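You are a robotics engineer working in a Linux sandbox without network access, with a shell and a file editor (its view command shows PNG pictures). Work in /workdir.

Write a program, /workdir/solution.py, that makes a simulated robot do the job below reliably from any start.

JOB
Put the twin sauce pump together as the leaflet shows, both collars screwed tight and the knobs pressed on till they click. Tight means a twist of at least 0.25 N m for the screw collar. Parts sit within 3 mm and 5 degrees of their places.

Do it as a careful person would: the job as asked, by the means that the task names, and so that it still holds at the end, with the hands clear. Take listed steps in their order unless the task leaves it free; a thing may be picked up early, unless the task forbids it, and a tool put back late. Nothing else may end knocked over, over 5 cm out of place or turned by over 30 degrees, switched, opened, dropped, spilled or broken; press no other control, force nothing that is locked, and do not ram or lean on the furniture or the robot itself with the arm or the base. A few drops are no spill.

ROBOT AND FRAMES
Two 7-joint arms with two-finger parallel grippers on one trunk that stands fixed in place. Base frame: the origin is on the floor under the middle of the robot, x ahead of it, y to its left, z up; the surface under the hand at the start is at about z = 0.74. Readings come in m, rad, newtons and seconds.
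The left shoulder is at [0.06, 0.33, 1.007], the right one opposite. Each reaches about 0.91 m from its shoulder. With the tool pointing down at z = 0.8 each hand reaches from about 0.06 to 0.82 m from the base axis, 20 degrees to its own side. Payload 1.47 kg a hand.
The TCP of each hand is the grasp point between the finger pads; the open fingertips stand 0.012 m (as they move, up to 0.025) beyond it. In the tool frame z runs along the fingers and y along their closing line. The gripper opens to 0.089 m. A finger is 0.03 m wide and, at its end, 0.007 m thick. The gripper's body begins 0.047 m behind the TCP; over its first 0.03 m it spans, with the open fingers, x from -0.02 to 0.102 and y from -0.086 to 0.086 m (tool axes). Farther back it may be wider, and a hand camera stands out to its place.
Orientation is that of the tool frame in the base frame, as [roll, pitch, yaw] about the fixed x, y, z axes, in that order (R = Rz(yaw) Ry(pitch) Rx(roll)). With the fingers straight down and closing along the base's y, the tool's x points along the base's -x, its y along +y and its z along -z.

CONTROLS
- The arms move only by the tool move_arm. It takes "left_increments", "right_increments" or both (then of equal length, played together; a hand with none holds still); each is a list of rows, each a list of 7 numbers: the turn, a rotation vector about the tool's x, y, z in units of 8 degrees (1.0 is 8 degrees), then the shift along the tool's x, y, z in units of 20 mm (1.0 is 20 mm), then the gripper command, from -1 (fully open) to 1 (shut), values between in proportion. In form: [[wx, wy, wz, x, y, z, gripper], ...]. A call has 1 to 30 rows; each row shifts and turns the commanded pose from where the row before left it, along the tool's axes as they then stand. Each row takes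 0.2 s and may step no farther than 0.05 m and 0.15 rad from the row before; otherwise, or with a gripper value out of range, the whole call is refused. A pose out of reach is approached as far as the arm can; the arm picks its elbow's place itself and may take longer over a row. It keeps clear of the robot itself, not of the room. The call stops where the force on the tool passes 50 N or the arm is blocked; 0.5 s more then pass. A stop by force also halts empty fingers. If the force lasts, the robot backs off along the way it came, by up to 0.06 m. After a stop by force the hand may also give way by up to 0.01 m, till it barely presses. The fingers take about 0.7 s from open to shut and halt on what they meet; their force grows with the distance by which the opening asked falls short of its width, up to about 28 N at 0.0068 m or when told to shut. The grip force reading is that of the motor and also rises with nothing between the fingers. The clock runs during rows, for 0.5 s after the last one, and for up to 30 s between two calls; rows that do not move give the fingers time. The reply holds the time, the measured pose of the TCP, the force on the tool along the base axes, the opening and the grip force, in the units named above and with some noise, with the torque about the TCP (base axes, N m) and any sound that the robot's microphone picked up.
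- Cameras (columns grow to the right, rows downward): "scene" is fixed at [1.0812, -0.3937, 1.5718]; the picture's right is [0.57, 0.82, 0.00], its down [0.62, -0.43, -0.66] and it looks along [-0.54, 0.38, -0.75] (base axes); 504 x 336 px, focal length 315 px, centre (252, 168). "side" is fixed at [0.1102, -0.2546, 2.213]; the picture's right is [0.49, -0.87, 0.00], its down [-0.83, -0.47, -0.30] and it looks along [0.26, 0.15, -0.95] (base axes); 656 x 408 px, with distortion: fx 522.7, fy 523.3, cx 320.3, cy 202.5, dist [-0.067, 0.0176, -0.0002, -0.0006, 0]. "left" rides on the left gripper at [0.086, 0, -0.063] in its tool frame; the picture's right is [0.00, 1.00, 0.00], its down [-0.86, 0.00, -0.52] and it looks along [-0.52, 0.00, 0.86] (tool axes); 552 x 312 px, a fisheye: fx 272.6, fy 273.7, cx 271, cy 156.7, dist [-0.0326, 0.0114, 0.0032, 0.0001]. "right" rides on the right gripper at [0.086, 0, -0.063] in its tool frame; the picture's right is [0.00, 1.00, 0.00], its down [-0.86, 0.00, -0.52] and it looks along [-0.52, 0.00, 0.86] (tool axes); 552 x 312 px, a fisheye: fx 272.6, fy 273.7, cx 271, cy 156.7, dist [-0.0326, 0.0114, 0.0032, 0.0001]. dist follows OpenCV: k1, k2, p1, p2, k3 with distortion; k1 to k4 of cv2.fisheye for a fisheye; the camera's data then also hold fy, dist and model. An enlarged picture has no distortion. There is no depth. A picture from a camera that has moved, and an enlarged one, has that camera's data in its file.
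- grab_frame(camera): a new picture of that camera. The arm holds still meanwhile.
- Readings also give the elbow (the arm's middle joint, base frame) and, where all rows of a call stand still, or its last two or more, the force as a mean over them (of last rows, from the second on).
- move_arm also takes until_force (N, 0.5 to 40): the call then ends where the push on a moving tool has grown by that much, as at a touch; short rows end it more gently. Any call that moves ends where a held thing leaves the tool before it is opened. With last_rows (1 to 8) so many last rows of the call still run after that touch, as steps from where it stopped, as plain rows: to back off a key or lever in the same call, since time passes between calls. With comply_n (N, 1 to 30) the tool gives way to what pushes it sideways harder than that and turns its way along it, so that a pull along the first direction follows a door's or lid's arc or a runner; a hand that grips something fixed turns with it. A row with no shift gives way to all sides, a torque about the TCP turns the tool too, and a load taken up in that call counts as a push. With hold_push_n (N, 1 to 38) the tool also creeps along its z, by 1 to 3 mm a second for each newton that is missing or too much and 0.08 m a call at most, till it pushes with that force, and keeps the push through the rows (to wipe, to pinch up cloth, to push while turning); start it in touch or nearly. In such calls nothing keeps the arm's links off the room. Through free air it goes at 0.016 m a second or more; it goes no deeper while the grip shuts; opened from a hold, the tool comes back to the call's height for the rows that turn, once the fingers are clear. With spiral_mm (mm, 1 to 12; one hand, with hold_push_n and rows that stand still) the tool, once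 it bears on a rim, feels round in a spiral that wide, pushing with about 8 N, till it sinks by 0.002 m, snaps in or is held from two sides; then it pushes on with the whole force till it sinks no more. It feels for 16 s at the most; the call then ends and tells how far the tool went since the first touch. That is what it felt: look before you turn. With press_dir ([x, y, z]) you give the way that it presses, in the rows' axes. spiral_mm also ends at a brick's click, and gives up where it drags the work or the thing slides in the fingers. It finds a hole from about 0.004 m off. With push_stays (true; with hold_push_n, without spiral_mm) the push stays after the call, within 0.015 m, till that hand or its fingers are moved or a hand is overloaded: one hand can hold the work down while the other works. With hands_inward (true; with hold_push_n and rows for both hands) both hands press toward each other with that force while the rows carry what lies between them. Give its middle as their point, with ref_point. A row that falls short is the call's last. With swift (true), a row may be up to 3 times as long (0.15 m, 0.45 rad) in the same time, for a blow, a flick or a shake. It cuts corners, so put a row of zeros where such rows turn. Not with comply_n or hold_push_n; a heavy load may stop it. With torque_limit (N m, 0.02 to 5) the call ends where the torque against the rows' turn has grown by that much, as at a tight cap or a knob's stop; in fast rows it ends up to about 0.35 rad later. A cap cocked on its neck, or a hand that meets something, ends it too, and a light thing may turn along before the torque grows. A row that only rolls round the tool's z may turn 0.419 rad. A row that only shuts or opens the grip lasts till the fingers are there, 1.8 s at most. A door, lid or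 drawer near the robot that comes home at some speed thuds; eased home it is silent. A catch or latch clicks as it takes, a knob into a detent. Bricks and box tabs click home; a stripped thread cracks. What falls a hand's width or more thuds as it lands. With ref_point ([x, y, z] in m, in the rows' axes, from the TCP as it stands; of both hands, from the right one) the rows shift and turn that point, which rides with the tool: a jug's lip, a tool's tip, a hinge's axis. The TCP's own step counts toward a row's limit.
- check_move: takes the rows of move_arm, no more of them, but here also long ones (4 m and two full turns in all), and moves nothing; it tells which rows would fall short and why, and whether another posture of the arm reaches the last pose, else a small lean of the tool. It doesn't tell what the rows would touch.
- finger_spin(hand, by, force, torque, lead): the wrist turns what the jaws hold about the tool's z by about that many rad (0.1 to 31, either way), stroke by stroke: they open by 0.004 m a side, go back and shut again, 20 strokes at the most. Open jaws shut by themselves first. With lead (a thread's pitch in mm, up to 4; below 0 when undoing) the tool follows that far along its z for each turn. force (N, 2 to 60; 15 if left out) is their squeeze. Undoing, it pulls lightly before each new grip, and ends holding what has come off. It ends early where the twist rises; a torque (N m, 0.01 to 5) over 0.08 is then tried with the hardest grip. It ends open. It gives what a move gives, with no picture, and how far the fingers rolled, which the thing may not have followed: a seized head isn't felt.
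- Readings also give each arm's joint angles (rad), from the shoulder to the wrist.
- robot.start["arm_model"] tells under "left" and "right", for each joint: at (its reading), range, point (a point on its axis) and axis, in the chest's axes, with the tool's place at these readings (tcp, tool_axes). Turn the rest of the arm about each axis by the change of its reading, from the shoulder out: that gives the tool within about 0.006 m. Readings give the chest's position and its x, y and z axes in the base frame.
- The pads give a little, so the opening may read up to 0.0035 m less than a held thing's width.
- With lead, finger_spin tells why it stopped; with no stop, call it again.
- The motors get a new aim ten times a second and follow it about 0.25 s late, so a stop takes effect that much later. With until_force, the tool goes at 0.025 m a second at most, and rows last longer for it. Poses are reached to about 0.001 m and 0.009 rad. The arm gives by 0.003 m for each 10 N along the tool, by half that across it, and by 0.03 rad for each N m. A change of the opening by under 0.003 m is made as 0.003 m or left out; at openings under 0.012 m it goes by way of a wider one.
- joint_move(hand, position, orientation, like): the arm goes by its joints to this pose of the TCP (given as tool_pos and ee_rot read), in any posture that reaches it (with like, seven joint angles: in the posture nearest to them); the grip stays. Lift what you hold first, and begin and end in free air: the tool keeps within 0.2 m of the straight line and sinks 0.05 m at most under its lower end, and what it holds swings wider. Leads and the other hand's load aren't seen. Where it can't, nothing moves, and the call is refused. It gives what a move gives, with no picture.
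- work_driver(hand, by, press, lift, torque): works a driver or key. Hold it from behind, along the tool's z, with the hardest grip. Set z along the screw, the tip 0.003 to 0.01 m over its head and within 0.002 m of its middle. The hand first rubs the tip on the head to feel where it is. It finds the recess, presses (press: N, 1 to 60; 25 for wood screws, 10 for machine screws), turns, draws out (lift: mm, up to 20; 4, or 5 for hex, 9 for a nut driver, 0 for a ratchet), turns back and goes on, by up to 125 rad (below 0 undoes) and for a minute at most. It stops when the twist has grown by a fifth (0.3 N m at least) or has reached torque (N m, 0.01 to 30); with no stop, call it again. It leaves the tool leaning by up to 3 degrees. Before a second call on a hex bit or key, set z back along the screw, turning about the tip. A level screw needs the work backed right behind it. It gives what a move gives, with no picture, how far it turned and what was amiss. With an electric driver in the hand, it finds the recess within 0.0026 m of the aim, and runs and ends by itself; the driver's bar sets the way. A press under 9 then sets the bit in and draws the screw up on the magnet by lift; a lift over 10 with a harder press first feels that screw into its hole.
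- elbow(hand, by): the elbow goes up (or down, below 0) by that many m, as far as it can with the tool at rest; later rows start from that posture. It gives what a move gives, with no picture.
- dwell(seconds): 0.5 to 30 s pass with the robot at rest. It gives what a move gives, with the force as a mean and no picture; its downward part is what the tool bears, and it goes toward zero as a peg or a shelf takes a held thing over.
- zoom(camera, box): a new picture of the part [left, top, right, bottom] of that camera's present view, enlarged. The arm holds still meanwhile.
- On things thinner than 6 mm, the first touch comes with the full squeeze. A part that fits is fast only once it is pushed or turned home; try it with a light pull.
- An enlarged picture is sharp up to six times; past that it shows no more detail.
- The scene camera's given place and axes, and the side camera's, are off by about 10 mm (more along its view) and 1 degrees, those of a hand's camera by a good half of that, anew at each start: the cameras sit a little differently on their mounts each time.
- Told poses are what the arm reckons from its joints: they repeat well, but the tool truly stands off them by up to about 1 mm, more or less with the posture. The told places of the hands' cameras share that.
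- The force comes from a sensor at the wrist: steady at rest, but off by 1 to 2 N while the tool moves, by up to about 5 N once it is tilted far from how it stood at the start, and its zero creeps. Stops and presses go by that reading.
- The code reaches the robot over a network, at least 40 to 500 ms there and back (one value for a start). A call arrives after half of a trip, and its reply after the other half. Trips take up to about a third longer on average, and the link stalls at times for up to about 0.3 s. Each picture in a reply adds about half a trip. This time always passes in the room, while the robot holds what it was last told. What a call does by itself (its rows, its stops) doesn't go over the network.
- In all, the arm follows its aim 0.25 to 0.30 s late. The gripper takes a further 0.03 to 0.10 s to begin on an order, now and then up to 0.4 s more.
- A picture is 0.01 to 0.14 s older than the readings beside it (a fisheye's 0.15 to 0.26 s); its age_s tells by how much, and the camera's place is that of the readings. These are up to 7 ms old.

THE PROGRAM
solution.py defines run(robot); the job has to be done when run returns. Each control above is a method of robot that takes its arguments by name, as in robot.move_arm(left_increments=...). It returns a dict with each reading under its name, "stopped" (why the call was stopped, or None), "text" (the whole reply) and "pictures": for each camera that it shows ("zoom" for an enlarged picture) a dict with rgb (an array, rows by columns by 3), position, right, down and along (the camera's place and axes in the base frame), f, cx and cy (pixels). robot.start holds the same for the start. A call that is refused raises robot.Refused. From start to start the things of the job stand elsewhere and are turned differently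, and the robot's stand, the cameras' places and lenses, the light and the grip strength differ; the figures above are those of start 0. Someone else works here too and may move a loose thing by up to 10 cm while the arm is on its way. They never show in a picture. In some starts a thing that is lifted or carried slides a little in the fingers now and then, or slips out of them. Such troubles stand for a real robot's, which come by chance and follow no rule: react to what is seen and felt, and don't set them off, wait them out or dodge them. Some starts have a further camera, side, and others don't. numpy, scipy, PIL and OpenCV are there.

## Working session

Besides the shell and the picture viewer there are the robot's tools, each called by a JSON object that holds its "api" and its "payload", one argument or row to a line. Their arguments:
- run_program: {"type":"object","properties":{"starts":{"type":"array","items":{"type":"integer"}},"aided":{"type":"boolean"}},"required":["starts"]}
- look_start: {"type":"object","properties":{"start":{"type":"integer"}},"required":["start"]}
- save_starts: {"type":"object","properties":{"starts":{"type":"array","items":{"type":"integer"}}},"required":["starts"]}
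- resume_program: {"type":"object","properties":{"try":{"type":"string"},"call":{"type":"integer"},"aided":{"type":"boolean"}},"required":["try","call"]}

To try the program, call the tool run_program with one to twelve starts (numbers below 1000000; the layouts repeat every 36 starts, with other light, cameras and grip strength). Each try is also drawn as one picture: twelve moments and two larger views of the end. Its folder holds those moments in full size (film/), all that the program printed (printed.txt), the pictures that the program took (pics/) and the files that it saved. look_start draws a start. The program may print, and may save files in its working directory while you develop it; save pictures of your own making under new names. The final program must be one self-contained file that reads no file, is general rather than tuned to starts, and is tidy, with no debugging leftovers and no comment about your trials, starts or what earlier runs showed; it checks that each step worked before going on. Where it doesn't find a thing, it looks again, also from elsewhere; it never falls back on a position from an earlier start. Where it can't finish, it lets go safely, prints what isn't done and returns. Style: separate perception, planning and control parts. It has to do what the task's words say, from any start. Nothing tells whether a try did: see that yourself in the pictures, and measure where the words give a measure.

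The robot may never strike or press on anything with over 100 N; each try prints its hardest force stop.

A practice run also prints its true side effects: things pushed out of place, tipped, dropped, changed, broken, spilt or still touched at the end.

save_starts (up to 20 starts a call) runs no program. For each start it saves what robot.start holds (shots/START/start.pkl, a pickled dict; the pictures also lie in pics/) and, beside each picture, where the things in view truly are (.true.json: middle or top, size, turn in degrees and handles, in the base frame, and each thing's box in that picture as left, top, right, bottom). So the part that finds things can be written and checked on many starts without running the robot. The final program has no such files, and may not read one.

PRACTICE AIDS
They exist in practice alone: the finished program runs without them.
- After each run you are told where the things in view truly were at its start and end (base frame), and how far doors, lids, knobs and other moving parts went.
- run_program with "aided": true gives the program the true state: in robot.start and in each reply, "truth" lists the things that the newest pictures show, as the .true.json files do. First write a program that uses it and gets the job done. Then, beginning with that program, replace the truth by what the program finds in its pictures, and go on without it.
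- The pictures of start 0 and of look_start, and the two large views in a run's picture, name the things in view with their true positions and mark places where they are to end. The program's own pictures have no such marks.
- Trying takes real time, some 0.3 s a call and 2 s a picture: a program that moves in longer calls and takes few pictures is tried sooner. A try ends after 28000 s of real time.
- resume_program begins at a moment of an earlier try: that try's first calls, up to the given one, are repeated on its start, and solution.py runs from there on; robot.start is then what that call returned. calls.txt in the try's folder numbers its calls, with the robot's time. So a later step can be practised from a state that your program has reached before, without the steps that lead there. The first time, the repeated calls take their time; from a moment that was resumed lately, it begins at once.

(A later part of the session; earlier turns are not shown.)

```bash
cd /workdir/src; cat a_geometry.py b_robot.py c_things.py
```

```text
"""Puts the twin sauce pump together with two arms, guided by the hand cameras.

The parts of this file: geometry, models, perception, planning, control and the job.
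Lengths are in m and angles in rad, except in the models' drawings, which are in mm.
"""
import functools
import itertools
from dataclasses import dataclass, field, replace

import cv2
import numpy as np
from scipy.sparse.csgraph import dijkstra
from scipy.spatial.transform import Rotation


class Trouble(Exception):
    """A step did not go as planned."""


# ======================================================================================
# Geometry
# ======================================================================================

MM = 0.001
DEG = np.pi / 180
AHEAD, LEFT, UP = np.eye(3)


def unit(vectors):
    return vectors / np.maximum(np.linalg.norm(vectors, axis=-1, keepdims=True), 1e-12)


def wrap(angle, period=2 * np.pi):
    return (angle + period / 2) % period - period / 2


def turn(axis, angle):
    """Rotation matrices about one unit axis, for an angle or an array of them."""
    cross = np.cross(np.eye(3), axis)
    angle = np.asarray(angle, float)[..., None, None]
    return np.eye(3) + np.sin(angle) * cross + (1 - np.cos(angle)) * (cross @ cross)


def ring_round(axis, count):
    """Unit vectors at right angles to the axis."""
    first = unit(np.cross(axis, np.eye(3)[np.abs(axis).argmin()]))
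    angles = np.linspace(0, 2 * np.pi, count, endpoint=False)[:, None]
    return np.cos(angles) * first + np.sin(angles) * np.cross(unit(axis), first)


def frame(position=(0, 0, 0), rotation=np.eye(3)):
    """4 x 4 poses; positions and rotations broadcast against each other."""
    position = np.asarray(position, float)
    pose = np.zeros(np.broadcast_shapes(position.shape[:-1], rotation.shape[:-2]) + (4, 4))
    pose[..., :3, :3], pose[..., :3, 3], pose[..., 3, 3] = rotation, position, 1
    return pose


def upright(position=(0, 0, 0), yaw=0.0):
    return frame(position, turn(UP, yaw))


def raised(pose, height):
    return frame(np.multiply.outer(height, UP)) @ pose


def transform(pose, points):
    return points @ np.swapaxes(pose[..., :3, :3], -1, -2) + pose[..., None, :3, 3]


def yaw_of(pose):
    return np.arctan2(pose[..., 1, 0], pose[..., 0, 0])


def tilt_of(pose):
    return np.arccos(np.clip(pose[2, 2], -1, 1))


def rotation_vector(matrix):
    return Rotation.from_matrix(matrix).as_rotvec()


def rotation_matrix(vector):
    return Rotation.from_rotvec(vector).as_matrix()


def pointing_down(yaw, lean):
    """Tool orientation: at yaw 0 the camera is on the -x side; a positive lean lifts the camera."""
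    return turn(UP, yaw) @ np.diag([-1.0, 1.0, -1.0]) @ turn(LEFT, lean)


def place_prisms(prisms, pose):
    """Prisms are rows of x, y, yaw, half length, half width, rounding and top; they reach down without end."""
    placed = np.array(prisms, float).reshape(-1, 7)
    placed[:, :2] = placed[:, :2] @ turn(UP, yaw_of(pose))[:2, :2].T + pose[:2, 3]
    placed[:, 2] += yaw_of(pose)
    placed[:, 6] += pose[2, 3]
    return placed


def prism_distance(prisms, points):
    """Signed distance from each point to the nearest of the prisms."""
    points = np.asarray(points, np.float32)
    nearest = np.full(points.shape[:-1], np.inf, np.float32)
    for x, y, yaw, length, width, rounding, top in np.asarray(prisms, np.float32):
        dx, dy = points[..., 0] - x, points[..., 1] - y
        along = np.abs(dx * np.cos(yaw) + dy * np.sin(yaw)) - length
        across = np.abs(dy * np.cos(yaw) - dx * np.sin(yaw)) - width
        nearest = np.minimum(nearest, corner_distance(corner_distance(along, across) - rounding, points[..., 2] - top))
    return nearest


def corner_distance(a, b):
    return np.sqrt(np.maximum(a, 0) ** 2 + np.maximum(b, 0) ** 2) + np.minimum(np.maximum(a, b), 0)


# ======================================================================================
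# Models: the robot
# ======================================================================================

FULL_OPENING = 0.089
CAMERA_PITCH = 31 * DEG
CAMERA_POSE = frame((0.086, 0.0, -0.063), turn(LEFT, -CAMERA_PITCH) @ turn(UP, 90 * DEG))


def fingertip(opening):
    """How far the fingertips stand beyond the TCP; they swing forward as the jaws close."""
    return np.sqrt(0.055 ** 2 - (opening / 2 - 0.009) ** 2) - 0.030


def gripper_spheres(opening):
    """Rows of x, y, z and radius that cover the hand, in the tool frame."""
    half, tip = opening / 2 / MM, fingertip(opening) / MM
    finger = [(x, half + 3.5, tip - 3, 4) for x in (-11.5, -4, 4, 11.5)]
    finger += [(x, half + 7, tip - back, 7.5) for x in (-8, 0, 8) for back in (13, 24, 35)]
    finger += [(0, half + 14, tip - 49, 14), (0, half + 28, tip - 62, 12), (0, half + 40, tip - 72, 12),
               (0, half / 2 + 30, tip - 85, 18), (0, half / 2 + 14, tip - 68, 15)]
    fingers = [(x, side * y, z, radius) for x, y, z, radius in finger for side in (-1, 1)]
    body = [(0, y, -72, 25) for y in (-32, 0, 32)] + [(0, y, -110, 35) for y in (-22, 22)]
    body += [(0, 0, -155, 45), (0, 0, -205, 45), (0, 0, -255, 48), (-45, 0, -100, 23), (-45, 0, -120, 20)]
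    camera = [(90, 0, -70, 20), (88, 0, -92, 22), (58, 0, -115, 18)]
    return np.array(fingers + body + camera) * MM


def place_spheres(spheres, pose):
    return np.c_[transform(pose, spheres[:, :3]), spheres[:, 3]]


class Kinematics:
    """Forward and inverse kinematics of one arm, for whole arrays of postures at once."""

    def __init__(self, start, side):
        model, chest = start["arm_model"][side], np.array(start["chest position"])
        self.outward = 1 if side == "left" else -1
        self.reference = np.array(model["at"])
        self.limits = np.array(model["range"])
        self.points = np.array(model["point"]) + chest
        self.axes = unit(np.array(model["axis"]))
        self.tool = frame(np.array(model["tcp"]) + chest, Rotation.from_matrix(np.array(model["tool_axes"]).T).as_matrix())
        self.shoulder = self.points[0]
        self.span = np.linalg.norm(np.diff(self.points[[0, 3, 4]], axis=0), axis=1).sum()

    def forward(self, joints):
        """A point on each joint's axis, the axes and the tool's pose."""
        rotation = np.broadcast_to(np.eye(3), joints.shape[:-1] + (3, 3))
        shift, points, axes = 0.0, [], []
        for point, axis, angle in zip(self.points, self.axes, np.moveaxis(joints - self.reference, -1, 0)):
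            points.append(rotation @ point + shift)
            axes.append(rotation @ axis)
            rotation = rotation @ turn(axis, angle)
            shift = points[-1] - rotation @ point
        return np.stack(points, -2), np.stack(axes, -2), frame(shift, rotation) @ self.tool

    def inverse(self, poses, swivel):
        """Joint angles for the poses, with the elbow swung inward by swivel, and whether each was reached."""
        swivel = np.broadcast_to(swivel, len(poses))[:, None]
        offset = poses[:, :3, 3] - self.shoulder
        bearing = np.arctan2(offset[:, 1], offset[:, 0])
        joints = np.tile([0, 0.3, 0, 1.6, 0, 1.2, 0], (len(poses), 1))
        joints[:, 0] = -self.outward * bearing
        joints[:, 6] = wrap(self.outward * (yaw_of(poses) - bearing))
        for _ in range(16):
            points, axes, tool = self.forward(joints)
            reach = unit(points[:, 4] - self.shoulder)
            level = unit(np.cross(UP, reach))
            normal = level * np.cos(swivel) + self.outward * np.cross(reach, level) * np.sin(swivel)
            error = np.c_[poses[:, :3, 3] - tool[:, :3, 3],
                          0.3 * rotation_vector(poses[:, :3, :3] @ tool[:, :3, :3].transpose(0, 2, 1)),
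                          0.3 * ((self.shoulder - points[:, 3]) * normal).sum(1)]
            elbow = (np.cross(axes, points[:, 3:4] - points) * normal[:, None]).sum(2) * (np.arange(7) < 3)
            jacobian = np.dstack([np.cross(axes, tool[:, None, :3, 3] - points), 0.3 * axes, 0.3 * elbow])
            damped = jacobian @ jacobian.transpose(0, 2, 1) + 1e-4 * np.eye(7)
            step = np.linalg.solve(damped, jacobian @ error[..., None])[..., 0]
            joints = joints + step * np.minimum(1, 0.5 / (np.abs(step).max(1, keepdims=True) + 1e-12))
            joints[:, 6] = wrap(joints[:, 6])
        return joints, (np.linalg.norm(error[:, :6], axis=1) < 0.5 * MM) & (self.slack(joints) > 0.05)

    def slack(self, joints):
        """The least angle that is left to any joint's limit."""
        return np.minimum(joints - self.limits[:, 0], self.limits[:, 1] - joints).min(-1)

    def stretch(self, poses):
        """How much farther the wrist could get from the shoulder at these poses, at best."""
        axis = poses[..., :3, 2]
        offset = poses[..., :3, 3] - 0.247 * axis - self.shoulder
        along = (offset * axis).sum(-1)
        return self.span - np.hypot(along, np.linalg.norm(np.cross(offset, axis), axis=-1) - 0.076)

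    def link_spheres(self, joints):
        """Centres and radii of spheres that cover the upper arm, the forearm and the wrist."""
        points, axes, _ = self.forward(joints)
        shoulder, upper, elbow, wrist = (points[..., i, :] for i in (0, 2, 3, 4))
        forearm = axes[..., 4, :] * np.sign(((elbow - wrist) * axes[..., 4, :]).sum(-1, keepdims=True))
        elbow_side, wrist_side = self.outward * axes[..., 3, :], self.outward * axes[..., 5, :]
        spheres = [((shoulder + upper) / 2, 0.055), (upper - 0.2 * (upper - shoulder), 0.055), (elbow, 0.055),
                   (elbow + 0.06 * elbow_side, 0.05), (wrist + 0.31 * forearm + 0.04 * elbow_side, 0.05),
                   (wrist + 0.23 * forearm, 0.05), (wrist + 0.15 * forearm, 0.05),
                   (wrist + 0.07 * forearm + 0.04 * wrist_side, 0.05), (wrist, 0.05), (wrist + 0.06 * wrist_side, 0.045)]
        return np.stack([centre for centre, _ in spheres], -2), np.array([radius for _, radius in spheres])


# ======================================================================================
# Models: the things on the table, drawn in mm with the origin at the middle of the foot
# ======================================================================================
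# An edge sample is a row of: point (3), tangent (3), facing (3), swell (1).
# It counts only while its facing points away from the camera, which leaves the sharp,
# occluding edges. A swell moves the point sideways onto the outline of a round body.

def line(start, end, facing=(0, 0, 0), swell=0.0, count=None):
    start, end = np.array([start, end]) * MM
    count = count or int(np.clip(np.linalg.norm(end - start) / (6 * MM), 5, 16))
    return np.c_[start + np.linspace(0.08, 0.92, count)[:, None] * (end - start),
                 np.tile([*unit(end - start), *facing, swell * MM], (count, 1))]


def rectangle(length, width, z, facing=0, x=0, y=0):
    """Half length and half width; facing is 1 for a top outline, -1 for a foot or a hole, 0 for always."""
    corners = np.array([(-1, -1, 0), (1, -1, 0), (1, 1, 0), (-1, 1, 0)]) * (length, width, 0) + (x, y, z)
    return np.vstack([line(start, end, facing * np.cross(unit(end - start), UP))
                      for start, end in zip(corners, np.roll(corners, -1, axis=0))])


def ring(radius, z, facing=0, x=0, count=32):
    outward = ring_round(UP, count)
    return np.c_[(radius * outward + (x, 0, z)) * MM, np.cross(UP, outward), facing * outward, np.zeros(count)]


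def shaft(radius, start, end, count=None):
    return np.vstack([line(start, end, swell=side * radius, count=count) for side in (-1, 1)])


def hoop(radius, z, wire, facing=0):
    edges = np.vstack([ring(radius, z, facing)] * 2)
    edges[:, 9] = np.repeat([wire, -wire], len(edges) // 2) * MM
    return edges


def globe(radius, z):
    return np.array([[0, 0, z * MM, *tangent, 0, 0, 0, radius * MM] for tangent in ring_round(UP, 32)])


def box(length, width, top, x=0, y=0):
    return np.array([x, y, 0, length, width, 0, top]) * MM


def post(radius, top, x=0, y=0):
    return np.array([x, y, 0, 0, 0, radius, top]) * MM


@dataclass(frozen=True, eq=False)
class Kind:
    """What a kind of thing looks like and the room it takes."""
    name: str
    edges: np.ndarray
    prisms: list
    skin: np.ndarray  # Samples that show its colour from any side.
    colour: tuple  # Against the table's: log red to green, log blue to green, least and most log brightness.
    symmetry: int = 0  # Turns about the vertical that leave it the same; 0 if it is round.


GREY, BLACK = (0.18, 0.16, -0.5, 0.7), (0.18, 0.18, -1.2, -0.4)
STAND = Kind(
    "stand", symmetry=1, colour=BLACK, skin=rectangle(108, 49, 44, y=42.7),
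    edges=np.vstack([rectangle(115, 54.8, 44, 1, y=42.7), *(rectangle(43.3, 43.6, 44, -1, x, 42.7) for x in (-60, 60)),
                     rectangle(108.1, 34.9, 17.1, 1, y=-63.7), rectangle(101.15, 28.5, 17.1, -1, y=-63.7)]),
    prisms=[box(125, 102.5, 12), box(115, 55, 44, y=42.7), box(108, 35, 17, y=-63.7)])
LEAFLET = Kind(
    "leaflet", symmetry=1, colour=(0.2, 0.1, -0.2, 0.9), skin=line((3, -200, 10), (3, 200, 10)),
    edges=np.vstack([line((0, -210, 5), (0, 210, 5), count=40),
                     *(line((0, y, 5), end) for y in (-210, 210) for end in ((120, y, 4), (100, y, 178)))]),
    prisms=[box(95 - 7.5 * i, 211, 31 + 26 * i, x=95 + 7.5 * i) for i in range(10)])
RACK = Kind(
    "rack", symmetry=1, colour=GREY, skin=rectangle(70, 17, 22, x=102),
    edges=np.vstack([rectangle(79.7, 21.6, 22.4, 1, x=102.2), ring(12, 22.4, -1, 50, 16), ring(12, 22.4, -1, 100, 16),
                     ring(7.7, 22.4, -1, 157.2, 12), line((-17.9, -21.6, 5), (-17.9, 21.6, 5))]),
    prisms=[box(100, 21.6, 5.2, x=82), box(79.7, 21.6, 22.5, x=102.2), post(7.5, 21)])
TRAY = Kind(
    "drip tray", symmetry=2, colour=GREY, skin=np.vstack([rectangle(80, 12, 10), line((-90, 0, 10), (90, 0, 10))]),
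    edges=np.vstack([rectangle(100, 27, 18, 1), rectangle(97.5, 24.5, 18, -1)]),
    prisms=[box(100, 27, 18)])
RED_TUB = Kind(
    "red tub", symmetry=4, colour=(1.27, -0.21, -1.9, -0.5), skin=rectangle(40, 40, 75),
    edges=np.vstack([rectangle(42, 42, 94.7, 1), rectangle(39.1, 39.1, 94.7, -1)]),
    prisms=[*(box(1.5, 42, 95, x=x) for x in (-40.5, 40.5)), *(box(42, 1.5, 95, y=y) for y in (-40.5, 40.5))])
BROWN_TUB = replace(RED_TUB, name="brown tub", colour=(0.5, -0.13, -2.0, -0.5))
LID = Kind(
    "lid", symmetry=1, colour=GREY, skin=np.vstack([rectangle(35, 35, 6), line((0, -50, 20), (0, -105, 20), count=16)]),
    edges=np.vstack([rectangle(44, 44, 7.8, 1), ring(20, 32.6, 1), ring(16.3, 32.6, -1), shaft(4, (0, -45, 20), (0, -105, 20))]),
    prisms=[box(44, 44, 8), post(21, 33), box(4.5, 46, 24.5, y=-65)])
BARREL = Kind(
    "barrel", colour=(-0.18, 0.51, -0.8, 0.4), skin=ring(15.5, 106),
    edges=np.vstack([ring(19.1, 108, 1), ring(11.6, 106.5, -1), ring(19.1, 105, -1), shaft(15, (0, 0, 35), (0, 0, 75))]),
    prisms=[post(19.1, 108)])
BALL = Kind("ball", colour=(0.15, 0.16, -1.2, -0.1), skin=ring(4.5, 8), edges=globe(7.9, 7.9), prisms=[post(8, 16)])
SPRING = Kind(
    "spring", colour=(0.14, 0.14, -0.8, 0.5), skin=np.vstack([ring(9.5, z, count=12) for z in (10, 20, 30)]),
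    edges=np.vstack([hoop(9.6, 35, 0.9), ring(10.5, 1, -1), shaft(10.5, (0, 0, 0), (0, 0, 36))]),
    prisms=[post(10.5, 36)])
PLUNGER = Kind(
    "plunger", colour=GREY, skin=np.vstack([ring(8.5, 12, count=12), ring(2, 74, count=8)]),
    edges=np.vstack([ring(11, 12.6, 1), ring(11, 0, -1), ring(5.75, 74.5, 1, count=16), shaft(5.75, (0, 0, 20), (0, 0, 72))]),
    prisms=[post(11, 13), post(6, 75.5)])
COLLAR = Kind(
    "collar", colour=BLACK, skin=ring(16, 12),
    edges=np.vstack([ring(24.3, 16.3, 1), ring(24.6, 0, -1), ring(7.2, 16.3, -1, count=16)]),
    prisms=[post(25, 17)])
KNOB = Kind(
    "knob", colour=(0.34, -0.8, -0.3, 0.7), skin=ring(9, 12),
    edges=np.vstack([ring(17, 13.8, 1), ring(17, 0, -1), ring(13, 17.8, count=16)]),
    prisms=[post(17, 18.5)])


@dataclass(eq=False)
class Thing:
    kind: Kind
    pose: np.ndarray
    assembled: bool = False

    @property
    def position(self):
        return self.pose[:3, 3]

    @property
    def prisms(self):
        return place_prisms(self.kind.prisms, self.pose)


def underside(kind):
    """Small spheres over the kind's foot. Only its underside can meet what stands on the table."""
    spheres = []
    for x, y, _, length, width, rounding, _ in kind.prisms:
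        xs, ys = (np.linspace(-half, half, int(np.ceil(half / (12 * MM))) + 1) for half in (length, width))
        rim = rounding * ring_round(UP, 8)[:, :2] if rounding else np.zeros((1, 2))
        spheres += [(x + a + c, y + b + d, 0, 0) for a, b, (c, d) in itertools.product(xs, ys, rim)]
    return np.array(spheres)


def prisms_of(things):
    return np.vstack([np.zeros((0, 7)), *(thing.prisms for thing in things)])


# ======================================================================================
# Models: how the parts are held and where they go
# ======================================================================================

@dataclass(frozen=True)
class Handling:
    width: float  # Between the pads.
    lowest: float  # The fingertips stay this far over the part's foot.
    entry: float  # This far over its seat the part begins to go in.
    drop: float = 0.0  # It is let go this far over its seat.
    sites: tuple = ((0.0, 0.0, 0.0),)  # The x, y and heading of the grip on the part.


TUB_WALLS = tuple((x * MM, y * MM, 0.0) for x in (0, -12, 12) for y in (-40.5, 40.5))
LID_HEADINGS = tuple((0.0, 0.0, (side + off) * DEG) for side in (-90, 90) for off in range(-40, 41, 10))
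HANDLING = {
    TRAY: Handling(54 * MM, 7.5 * MM, entry=5 * MM),
    RED_TUB: Handling(3 * MM, 68 * MM, entry=32 * MM, sites=TUB_WALLS),
    BROWN_TUB: Handling(3 * MM, 68 * MM, entry=32 * MM, sites=TUB_WALLS),
    LID: Handling(42 * MM, 11 * MM, entry=5 * MM, sites=LID_HEADINGS),
    BARREL: Handling(37 * MM, 96 * MM, entry=105 * MM, drop=11.5 * MM),
    BALL: Handling(16 * MM, 1 * MM, entry=73 * MM, drop=74.5 * MM),
    SPRING: Handling(21 * MM, 19 * MM, entry=56 * MM, drop=39.5 * MM),
    PLUNGER: Handling(11.5 * MM, 48 * MM, entry=21 * MM, drop=1 * MM),
    COLLAR: Handling(50 * MM, 3 * MM, entry=69 * MM, drop=7 * MM),
    KNOB: Handling(33.6 * MM, 2.5 * MM, entry=9.5 * MM),
}


@dataclass(eq=False)
class Seat:
    """The place of one part, told from the part that it is lined up with."""
    kind: Kind
    base: "Seat"
    offset: tuple
    thing: Thing = None

    @property
    def pose(self):
        return self.base.thing.pose @ frame(np.multiply(self.offset, MM))


def leaflet_steps(stand):
    """The leaflet's steps in their order, each a list of seats."""
    base = Seat(STAND, None, (0, 0, 0), stand)
    tubs = [Seat(RED_TUB, base, (-60, 42.7, 12)), Seat(BROWN_TUB, base, (60, 42.7, 12))]
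    lids = [Seat(LID, tub, (0, 0, 89.6)) for tub in tubs]
    barrels = [Seat(BARREL, lid, (0, 0, -72.4)) for lid in lids]
    balls, springs, plungers, collars = ([Seat(kind, barrel, (0, 0, z)) for barrel in barrels]
                                         for kind, z in ((BALL, 35), (SPRING, 52), (PLUNGER, 87.5), (COLLAR, 93.5)))
    knobs = [Seat(KNOB, plunger, (0, 0, 66)) for plunger in plungers]
    return [[Seat(TRAY, base, (0, -63.7, 12))], tubs, lids, barrels, balls, springs, plungers, collars, knobs]
```

```bash
cd /workdir/src; cat d_picture.py e_fit.py f_find.py
```

```text
# ======================================================================================
# Perception: pictures
# ======================================================================================

class Camera:
    """A hand camera: its lens, and how it truly sits on its mount."""

    def __init__(self, data):
        self.focal = np.array([data["f"], data["fy"]])
        self.centre = np.array([data["cx"], data["cy"]])
        self.distortion = np.array(data["dist"])
        self.size = np.array(data["rgb"].shape[1::-1])
        self.mount = np.eye(4)

    def pixels(self, local):
        """Where points, given in the camera's axes, fall in the fisheye frame."""
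        off_axis = np.hypot(local[..., 0], local[..., 1])
        angle = np.arctan2(off_axis, local[..., 2])
        bent = angle * np.polyval([*self.distortion[::-1], 1], angle ** 2)
        return self.centre + self.focal * local[..., :2] * (bent / np.maximum(off_axis, 1e-9))[..., None]

    def zoom_box(self, hand, target, radius):
        """The box whose enlargement shows everything within radius of the target."""
        local = transform(np.linalg.inv(hand @ CAMERA_POSE @ self.mount), np.array([target]))[0]
        half = np.array([1, 0.2]) * max(np.arctan(radius / np.linalg.norm(local)) * self.focal[0], 46)
        middle = np.clip(self.pixels(local), half, self.size - half)
        return [int(round(edge)) for edge in (*(middle - half), *(middle + half))]


class Picture:
    """One picture, with the camera's pose and a mask of what the robot itself does not hide."""

    def __init__(self, data, camera, robot_spheres):
        self.camera, self.fisheye = camera, data.get("model") == "fisheye"
        self.rgb = cv2.GaussianBlur(data["rgb"].astype(np.float32), (0, 0), 0.7)
        self.focal, self.centre = data["f"], np.array([data["cx"], data["cy"]])
        axes = np.array([data["right"], data["down"], data["along"]]).T
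        self.told = frame(data["position"], Rotation.from_matrix(axes).as_matrix())
        self.robot_spheres = robot_spheres
        self.mask_robot()

    @property
    def pose(self):
        return self.told @ self.camera.mount

    @property
    def eye(self):
        return self.pose[:3, 3]

    def project(self, points, pose=None):
        pose = self.pose if pose is None else pose
        local = (points - pose[:3, 3]) @ pose[:3, :3]
        if self.fisheye:
            return self.camera.pixels(local) - 0.5
        return self.centre - 0.5 + self.focal * local[..., :2] / np.maximum(local[..., 2:], 1e-3)

    def table_colour(self):
        green = greenness(self.rgb) * self.free
        return np.median(self.rgb[green >= 0.6 * np.percentile(green[green >= 0], 90)], 0)

    def colours(self, points):
        """Log red to green, log blue to green and log brightness at the points in view, against the table's."""
        pixels = self.project(points)
        red, green, blue = np.log((sample(self.rgb, pixels) + 10) / (self.table_colour + 10)).T
        return np.c_[red - green, blue - green, green][sample(self.free, pixels) > 0.99]

    def edges(self, blur):
        if blur not in self.edge_fields:
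            self.edge_fields[blur] = edge_field(self.rgb, blur) * self.free[..., None]
        return self.edge_fields[blur]

    def mask_robot(self):
        self.edge_fields = {}
        self.free = np.zeros(self.rgb.shape[:2], np.float32)
        self.free[3:-3, 3:-3] = 1
        for *centre, radius in self.robot_spheres:
            ray = centre - self.eye
            if ray @ self.pose[:3, 2] > 1.5 * radius:
                outline = self.project(centre + (radius + 2 * MM) * ring_round(ray, 12))
                cv2.fillConvexPoly(self.free, np.round(outline).astype(np.int32), 0)


def sample(image, pixels):
    """The image's values at an array of pixel positions; zero outside it."""
    flat = np.asarray(pixels, np.float32).reshape(-1, pixels.shape[-2], 2)
    return cv2.remap(image, flat, None, cv2.INTER_LINEAR).reshape(pixels.shape[:-1] + image.shape[2:])


def edge_field(rgb, blur):
    """Two channels that hold each edge's doubled direction, of length near 1 at any clear edge."""
    smooth = np.log(cv2.GaussianBlur(rgb, (0, 0), blur) + 25)
    gx, gy = (cv2.Sobel(smooth, -1, *order, scale=blur / 8) for order in ((1, 0), (0, 1)))
    xx, yy, xy = ((a * b) @ np.ones(3, np.float32) for a, b in ((gx, gx), (gy, gy), (gx, gy)))
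    return np.dstack([xx - yy, 2 * xy]) / (xx + yy + 0.07 ** 2)[..., None]


def greenness(rgb):
    return (rgb[..., 1] - np.maximum(rgb[..., 0], rgb[..., 2])) / (rgb[..., 1] + 10)


def find_table(pictures, height):
    """The least and greatest x and y of the green table top, as far as the pictures show it."""
    xs, ys = np.arange(0.1, 1.2, 4 * MM), np.arange(-0.9, 0.9, 4 * MM)
    grid = np.stack(np.meshgrid(xs, ys, [height], indexing="ij"), -1)[:, :, 0]
    green = np.zeros(grid.shape[:2], bool)
    for picture in pictures:
        pixels = picture.project(grid)
        level = greenness(sample(picture.rgb, pixels)) * (sample(picture.free, pixels) > 0.99)
        green |= level > 0.6 * np.percentile(level[level > 0], 75)
    green = cv2.morphologyEx(green.astype(np.uint8), cv2.MORPH_OPEN, np.ones((3, 3))) > 0
    rows, columns = green.sum(1) > 60, green.sum(0) > 40
    return np.array([[xs[rows].min(), ys[columns].min()], [xs[rows].max(), ys[columns].max()]])


# ======================================================================================
# Perception: fitting a model's edges to pictures
# ======================================================================================

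NO_PRISMS = np.zeros((0, 7))


def doubled(normals):
    return np.stack([normals[..., 0] ** 2 - normals[..., 1] ** 2, 2 * normals[..., 0] * normals[..., 1]], -1)


class Outline:
    """The edges that a thing at some pose would show in one picture."""

    def __init__(self, edges, pose, picture, blockers=NO_PRISMS):
        rays = edges[:, :3] - transform(np.linalg.inv(pose), picture.eye[None])
        points = edges[:, :3] + edges[:, 9:] * unit(np.cross(edges[:, 3:6], rays))
        places = transform(pose, points)
        pixels = picture.project(places)
        tangents = unit(picture.project(transform(pose, points + 1e-4 * edges[:, 3:6])) - pixels)
        shown = ((rays * edges[:, 6:9]).sum(1) >= 0) & (sample(picture.free, pixels) > 0.99)
        if len(blockers):
            sight = places + np.geomspace(2 * MM, 0.25, 40)[:, None, None] * unit(picture.eye - places)
            shown &= prism_distance(blockers, sight).min(0) > -0.3 * MM
        self.picture, self.points, self.pixels = picture, points[shown], pixels[shown]
        self.tangents, self.normals = tangents[shown], tangents[shown, ::-1] * (-1, 1)
        self.pixel_size = np.linalg.norm(rays, axis=1).mean() / picture.focal

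    def __len__(self):
        return len(self.points)

    def match(self, reach):
        """Finds the picture's edge within reach of each sample: its offset in pixels and its clearness."""
        reach = max(reach / self.pixel_size, 1.5)
        offsets = np.arange(-np.ceil(reach) - 1, np.ceil(reach) + 1.1, 0.5)
        across = self.pixels[:, None] + offsets[:, None] * self.normals[:, None]
        profile = np.mean([sample(self.picture.rgb, across + along * self.tangents[:, None]) for along in (-2, -1, 0, 1, 2)], 0)
        slope = np.linalg.norm(profile[:, 2:] - profile[:, :-2], axis=2)
        before, middle, after = slope[:, :-2], slope[:, 1:-1], slope[:, 2:]
        appeal = ((middle >= before) & (middle >= after)) * middle * np.exp(-(offsets[2:-2] / reach) ** 2)
        best = np.arange(len(self)), appeal.argmax(1)
        bend = np.minimum(before[best] - 2 * middle[best] + after[best], -1e-6)
        self.offsets = offsets[2:-2][best[1]] + np.clip(0.25 * (before[best] - after[best]) / bend, -0.25, 0.25)
        contrast = middle[best] * (appeal[best] > 0) / (profile.mean((1, 2)) + 60)
        self.weights = np.clip(contrast / 0.03 - 0.6, 0, 1)
        return self

    def misfit(self, pose, mount):
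        """How far, in pixels, the samples would lie from their matched edges."""
        pixels = self.picture.project(transform(pose, self.points), self.picture.told @ mount)
        return ((pixels - self.pixels) * self.normals).sum(1) - self.offsets


def outlines(edges, pose, pictures, blockers=NO_PRISMS):
    return [outline for outline in (Outline(edges, pose, picture, blockers) for picture in pictures) if len(outline) > 5]


def nudge(change):
    """The pose for a shift and a rotation vector."""
    return frame(change[..., :3], rotation_matrix(change[..., 3:]))


def robust_step(misfit, weights, change, spread, tolerance):
    """Improves the change so that the misfits vanish, outliers aside; spread is its likely size."""
    residuals = misfit(change)
    jacobian = np.zeros((len(residuals), len(change)))
    for i in np.flatnonzero(spread):
        jacobian[:, i] = (misfit(change + 0.01 * spread * (np.arange(len(change)) == i)) - residuals) / 0.01
    scaled, step = change / np.where(spread > 0, spread, np.inf), np.zeros(len(change))
    for _ in range(8):
        weighted = jacobian.T * weights / (1 + ((residuals + jacobian @ step) / tolerance) ** 2) / 1.5 ** 2
        step = -np.linalg.solve(weighted @ jacobian + np.eye(len(change)), weighted @ residuals + scaled)
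    return change + step * spread


def search(edges, pose, pictures, ranges, step, about=None, blockers=NO_PRISMS):
    """The best pose on a grid: ranges are three shifts and three turns, either way, in the frame about."""
    about = pose if about is None else about
    local = np.linalg.inv(about) @ pose
    size = np.linalg.norm(transform(local, edges[:, :3]), axis=1).mean()
    steps = step / np.array([1, 1, 1, size, size, size])
    axes = [np.arange(-round(extent / pitch), round(extent / pitch) + 1) * pitch for extent, pitch in zip(ranges, steps)]
    poses = about @ nudge(np.array(list(itertools.product(*axes)))) @ local
    scores = np.zeros(len(poses))
    for outline in outlines(edges, pose, pictures, blockers):
        picture = outline.picture
        strength = picture.edges(0.8 * 1.5 ** round(np.log(max(0.6 * step / outline.pixel_size, 1)) / np.log(1.5)))
        scores += (sample(strength, picture.project(transform(poses, outline.points))) * doubled(outline.normals)).sum((1, 2))
    return poses[scores.argmax()] if scores.any() else pose


def refine(edges, pose, pictures, spread, reach=1.5 * MM, about=None, blockers=NO_PRISMS):
    """Fits the pose closely; spread gives the likely shifts and turns in the frame about."""
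    about = pose if about is None else about
    local, change = np.linalg.inv(about) @ pose, np.zeros(6)
    for part in (1, 0.7, 0.5, 0.35):
        seen = [outline.match(part * reach) for outline in outlines(edges, about @ nudge(change) @ local, pictures, blockers)]
        if not seen:
            break
        change = robust_step(
            lambda c: np.concatenate([o.misfit(about @ nudge(c) @ local, o.picture.camera.mount) for o in seen]),
            np.concatenate([o.weights for o in seen]), change, np.array(spread, float),
            max(0.25 * part * reach / seen[0].pixel_size, 0.5))
    return about @ nudge(change) @ local


def support(edges, pose, pictures, blockers=NO_PRISMS, tolerance=0.5 * MM):
    """The share of the visible edge samples that the pictures bear out."""
    hits = [outline.match(2 * tolerance).weights * (np.abs(outline.offsets) < max(tolerance / outline.pixel_size, 0.8))
            for outline in outlines(edges, pose, pictures, blockers)]
    return sum(map(np.sum, hits)) / max(sum(map(len, hits)), 12)


def calibrate(camera, stand, close, wide):
    """Finds how the camera sits on its mount, together with the stand's pose, from pictures of the stand."""
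    found = []
    for picture in close:
        pose = search(STAND.edges, stand, [picture], (27 * MM, 27 * MM, 27 * MM, 0, 0, 3 * DEG), 4.5 * MM)
        pose = search(STAND.edges, pose, [picture], (4 * MM, 4 * MM, 8 * MM, 0, 0, 2 * DEG), 2 * MM)
        found.append(refine(STAND.edges, pose, [picture], [5 * MM] * 3 + [1 * DEG] * 3, 3 * MM))
    seen = [outline.match(1.5 * MM) for pose, picture in zip(found, close) for outline in outlines(STAND.edges, pose, [picture])]
    spread = np.array([20 * MM, 20 * MM, 1 * MM, 0, 0, 3 * DEG] + [10 * MM] * 3 + [1 * DEG] * 3)
    change = np.zeros(12)
    for reach in np.array([5, 4, 3, 2, 1.5, 1, 0.7]) * MM:
        for tolerance in (8, 2, 0.25 * reach / seen[0].pixel_size):
            change = robust_step(lambda c: np.concatenate([o.misfit(stand @ nudge(c[:6]), nudge(c[6:])) for o in seen]),
                                 np.concatenate([o.weights for o in seen]), change, spread, tolerance)
        camera.mount = nudge(change[6:])
        for picture in close + wide:
            picture.mask_robot()
        seen = [outline.match(reach) for outline in outlines(STAND.edges, stand @ nudge(change[:6]), close + wide)]
    return stand @ nudge(change[:6])


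# ======================================================================================
# Perception: finding things on the table
# ======================================================================================

def colour_share(kind, pose, pictures):
    """The share of the thing's skin that shows its colour."""
    colours = np.vstack([picture.colours(transform(pose, kind.skin[:, :3])) for picture in pictures])
    tolerance = 0.11 + 0.4 * np.hypot(*np.subtract(kind.colour[:2], GREY[:2]))
    right = np.linalg.norm(colours[:, :2] - kind.colour[:2], axis=1) < tolerance
    return (right & (colours[:, 2] > kind.colour[2]) & (colours[:, 2] < kind.colour[3])).sum() / max(len(colours), 8)


def likeness(kind, pose, pictures, blockers=NO_PRISMS):
    """From 0 to 1: how well edges and colour bear out that the thing is there."""
    return np.sqrt(support(kind.edges, pose, pictures, blockers, 0.8 * MM) * colour_share(kind, pose, pictures))


class TableMap:
    """Pictures laid flat over the table at any height; edges at that height coincide in all of them."""
    CELL = 3 * MM

    def __init__(self, pictures, bounds, height):
        self.pictures, self.height = pictures, height
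        self.corner = bounds[0] - 0.03
        self.shape = tuple(((bounds[1] - bounds[0] + 0.06) / self.CELL).astype(int))
        cells = np.moveaxis(np.indices(self.shape), 0, -1)
        self.points = np.dstack([self.corner + cells * self.CELL, np.full(self.shape, height)])
        self.levels = {}

    def level(self, z):
        """The pictures' mean edge field at a height over the table; x runs down the rows, y along them."""
        if z not in self.levels:
            size, total, count = (2 * self.shape[1], 2 * self.shape[0]), 0, 0
            plane = np.array([[0, 0.5, -0.25], [0.5, 0, -0.25], [0, 0, 0]]) * self.CELL
            for picture in self.pictures:
                lens = np.c_[picture.focal * np.eye(3, 2), (*(picture.centre - 0.5), 1)]
                warp = lens @ picture.pose[:3, :3].T @ (plane + np.outer((*self.corner, self.height + z) - picture.eye, UP))
                rgb, free = (cv2.warpPerspective(image, warp, size, flags=cv2.INTER_LINEAR | cv2.WARP_INVERSE_MAP)
                             for image in (picture.rgb, picture.free))
                free = cv2.erode(free, np.ones((5, 5)))[..., None]
                total, count = total + edge_field(rgb, 0.8) * free, count + free
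            mean = cv2.GaussianBlur(total / (count + 0.5), (0, 0), 0.8)
            self.levels[z] = cv2.resize(mean, self.shape[::-1], interpolation=cv2.INTER_AREA)
        return self.levels[z]

    def scores(self, kind, yaw):
        """For each cell: how well the level edges of a thing standing there at this yaw are borne out."""
        edges = kind.edges[(np.abs(kind.edges[:, 5]) < 0.01) & (kind.edges[:, 2] > 1 * MM)]
        edges = edges[::len(edges) // 60 + 1]
        normals = np.cross(UP, edges[:, 3:6]) @ turn(UP, yaw).T
        offsets = (edges[:, :3] @ turn(UP, yaw).T + edges[:, 9:] * normals)[:, :2] / self.CELL
        total = np.zeros(self.shape + (2,), np.float32)
        for offset, z, direction in zip(np.round(offsets).astype(int), edges[:, 2], doubled(normals[:, 1::-1])):
            target = tuple(slice(max(-o, 0), n - max(o, 0)) for o, n in zip(offset, self.shape))
            source = tuple(slice(max(o, 0), n - max(-o, 0)) for o, n in zip(offset, self.shape))
            total[target] += cv2.multiply(self.level(round(z / (2 * MM)) * 2 * MM)[source], (*direction, 0, 0))
        return total.sum(2) / len(edges)

    def candidates(self, kind, taken, count=30):
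        """Likely poses for the kind, the best first, outside the prisms that are taken."""
        size = np.linalg.norm(kind.edges[:, :2], axis=1).mean()
        yaws = np.arange(0, 2 * np.pi / kind.symmetry, 1.3 * self.CELL / size) if kind.symmetry else [0.0]
        best, best_yaw = np.full(self.shape, -1.0), np.zeros(self.shape)
        for yaw in np.linspace(-0.3, 0.3, 25) if kind is LEAFLET else yaws:
            scores = self.scores(kind, yaw)
            best_yaw[scores > best], best = yaw, np.maximum(best, scores)
        best[prism_distance(taken, self.points) < 0] = -1
        peaks = np.argwhere((best == cv2.dilate(best, np.ones((5, 5)))) & (best > 0.02))
        peaks = peaks[np.argsort(-best[tuple(peaks.T)])][:count]
        return [upright(self.points[tuple(peak)], best_yaw[tuple(peak)]) for peak in peaks]


def settle(kind, pose, pictures, blockers=NO_PRISMS, extent=3 * MM):
    """Fits a thing that stands upright at a known height near the pose."""
    swing = 1.5 * extent / np.linalg.norm(kind.edges[:, :2], axis=1).mean() if kind.symmetry else 0
    pose = search(kind.edges, pose, pictures, (extent, extent, 0, 0, 0, swing), extent / 4, blockers=blockers)
    return refine(kind.edges, pose, pictures, (extent, extent, 0, 0, 0, swing), 1.2 * MM, blockers=blockers)


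def find(kind, table_map, known, count=1):
    """Up to count things of the kind that are not among the known ones."""
    pictures, blockers = table_map.pictures, prisms_of(known)
    racks = [thing for thing in known if thing.kind is RACK]
    poses = [rack.pose @ frame(np.multiply(place, MM)) for rack in racks for place in RACK_PLACES.get(kind, ())]
    poses += table_map.candidates(kind, blockers)
    rated = []
    for pose in [pose for pose in poses if colour_share(kind, pose, pictures) > 0.3][:count + 6]:
        pose = settle(kind, pose, pictures, blockers)
        rated.append((likeness(kind, pose, pictures, blockers), Thing(kind, pose)))
    found = []
    for rating, thing in sorted(rated, key=lambda pair: -pair[0]):
        others = [other for other in known + found if other.kind is not RACK or kind is RACK]
        if rating > 0.4 and prism_distance(prisms_of(others), thing.position[None] * (1, 1, 0))[0] > 5 * MM:
            found.append(thing); thing.rating = rating
    return found


RACK_PLACES = {BALL: [(0, 0, 21)], SPRING: [(50, 0, 5)], PLUNGER: [(100, 0, 5)], BARREL: [(157.2, 0, 5)]}
```

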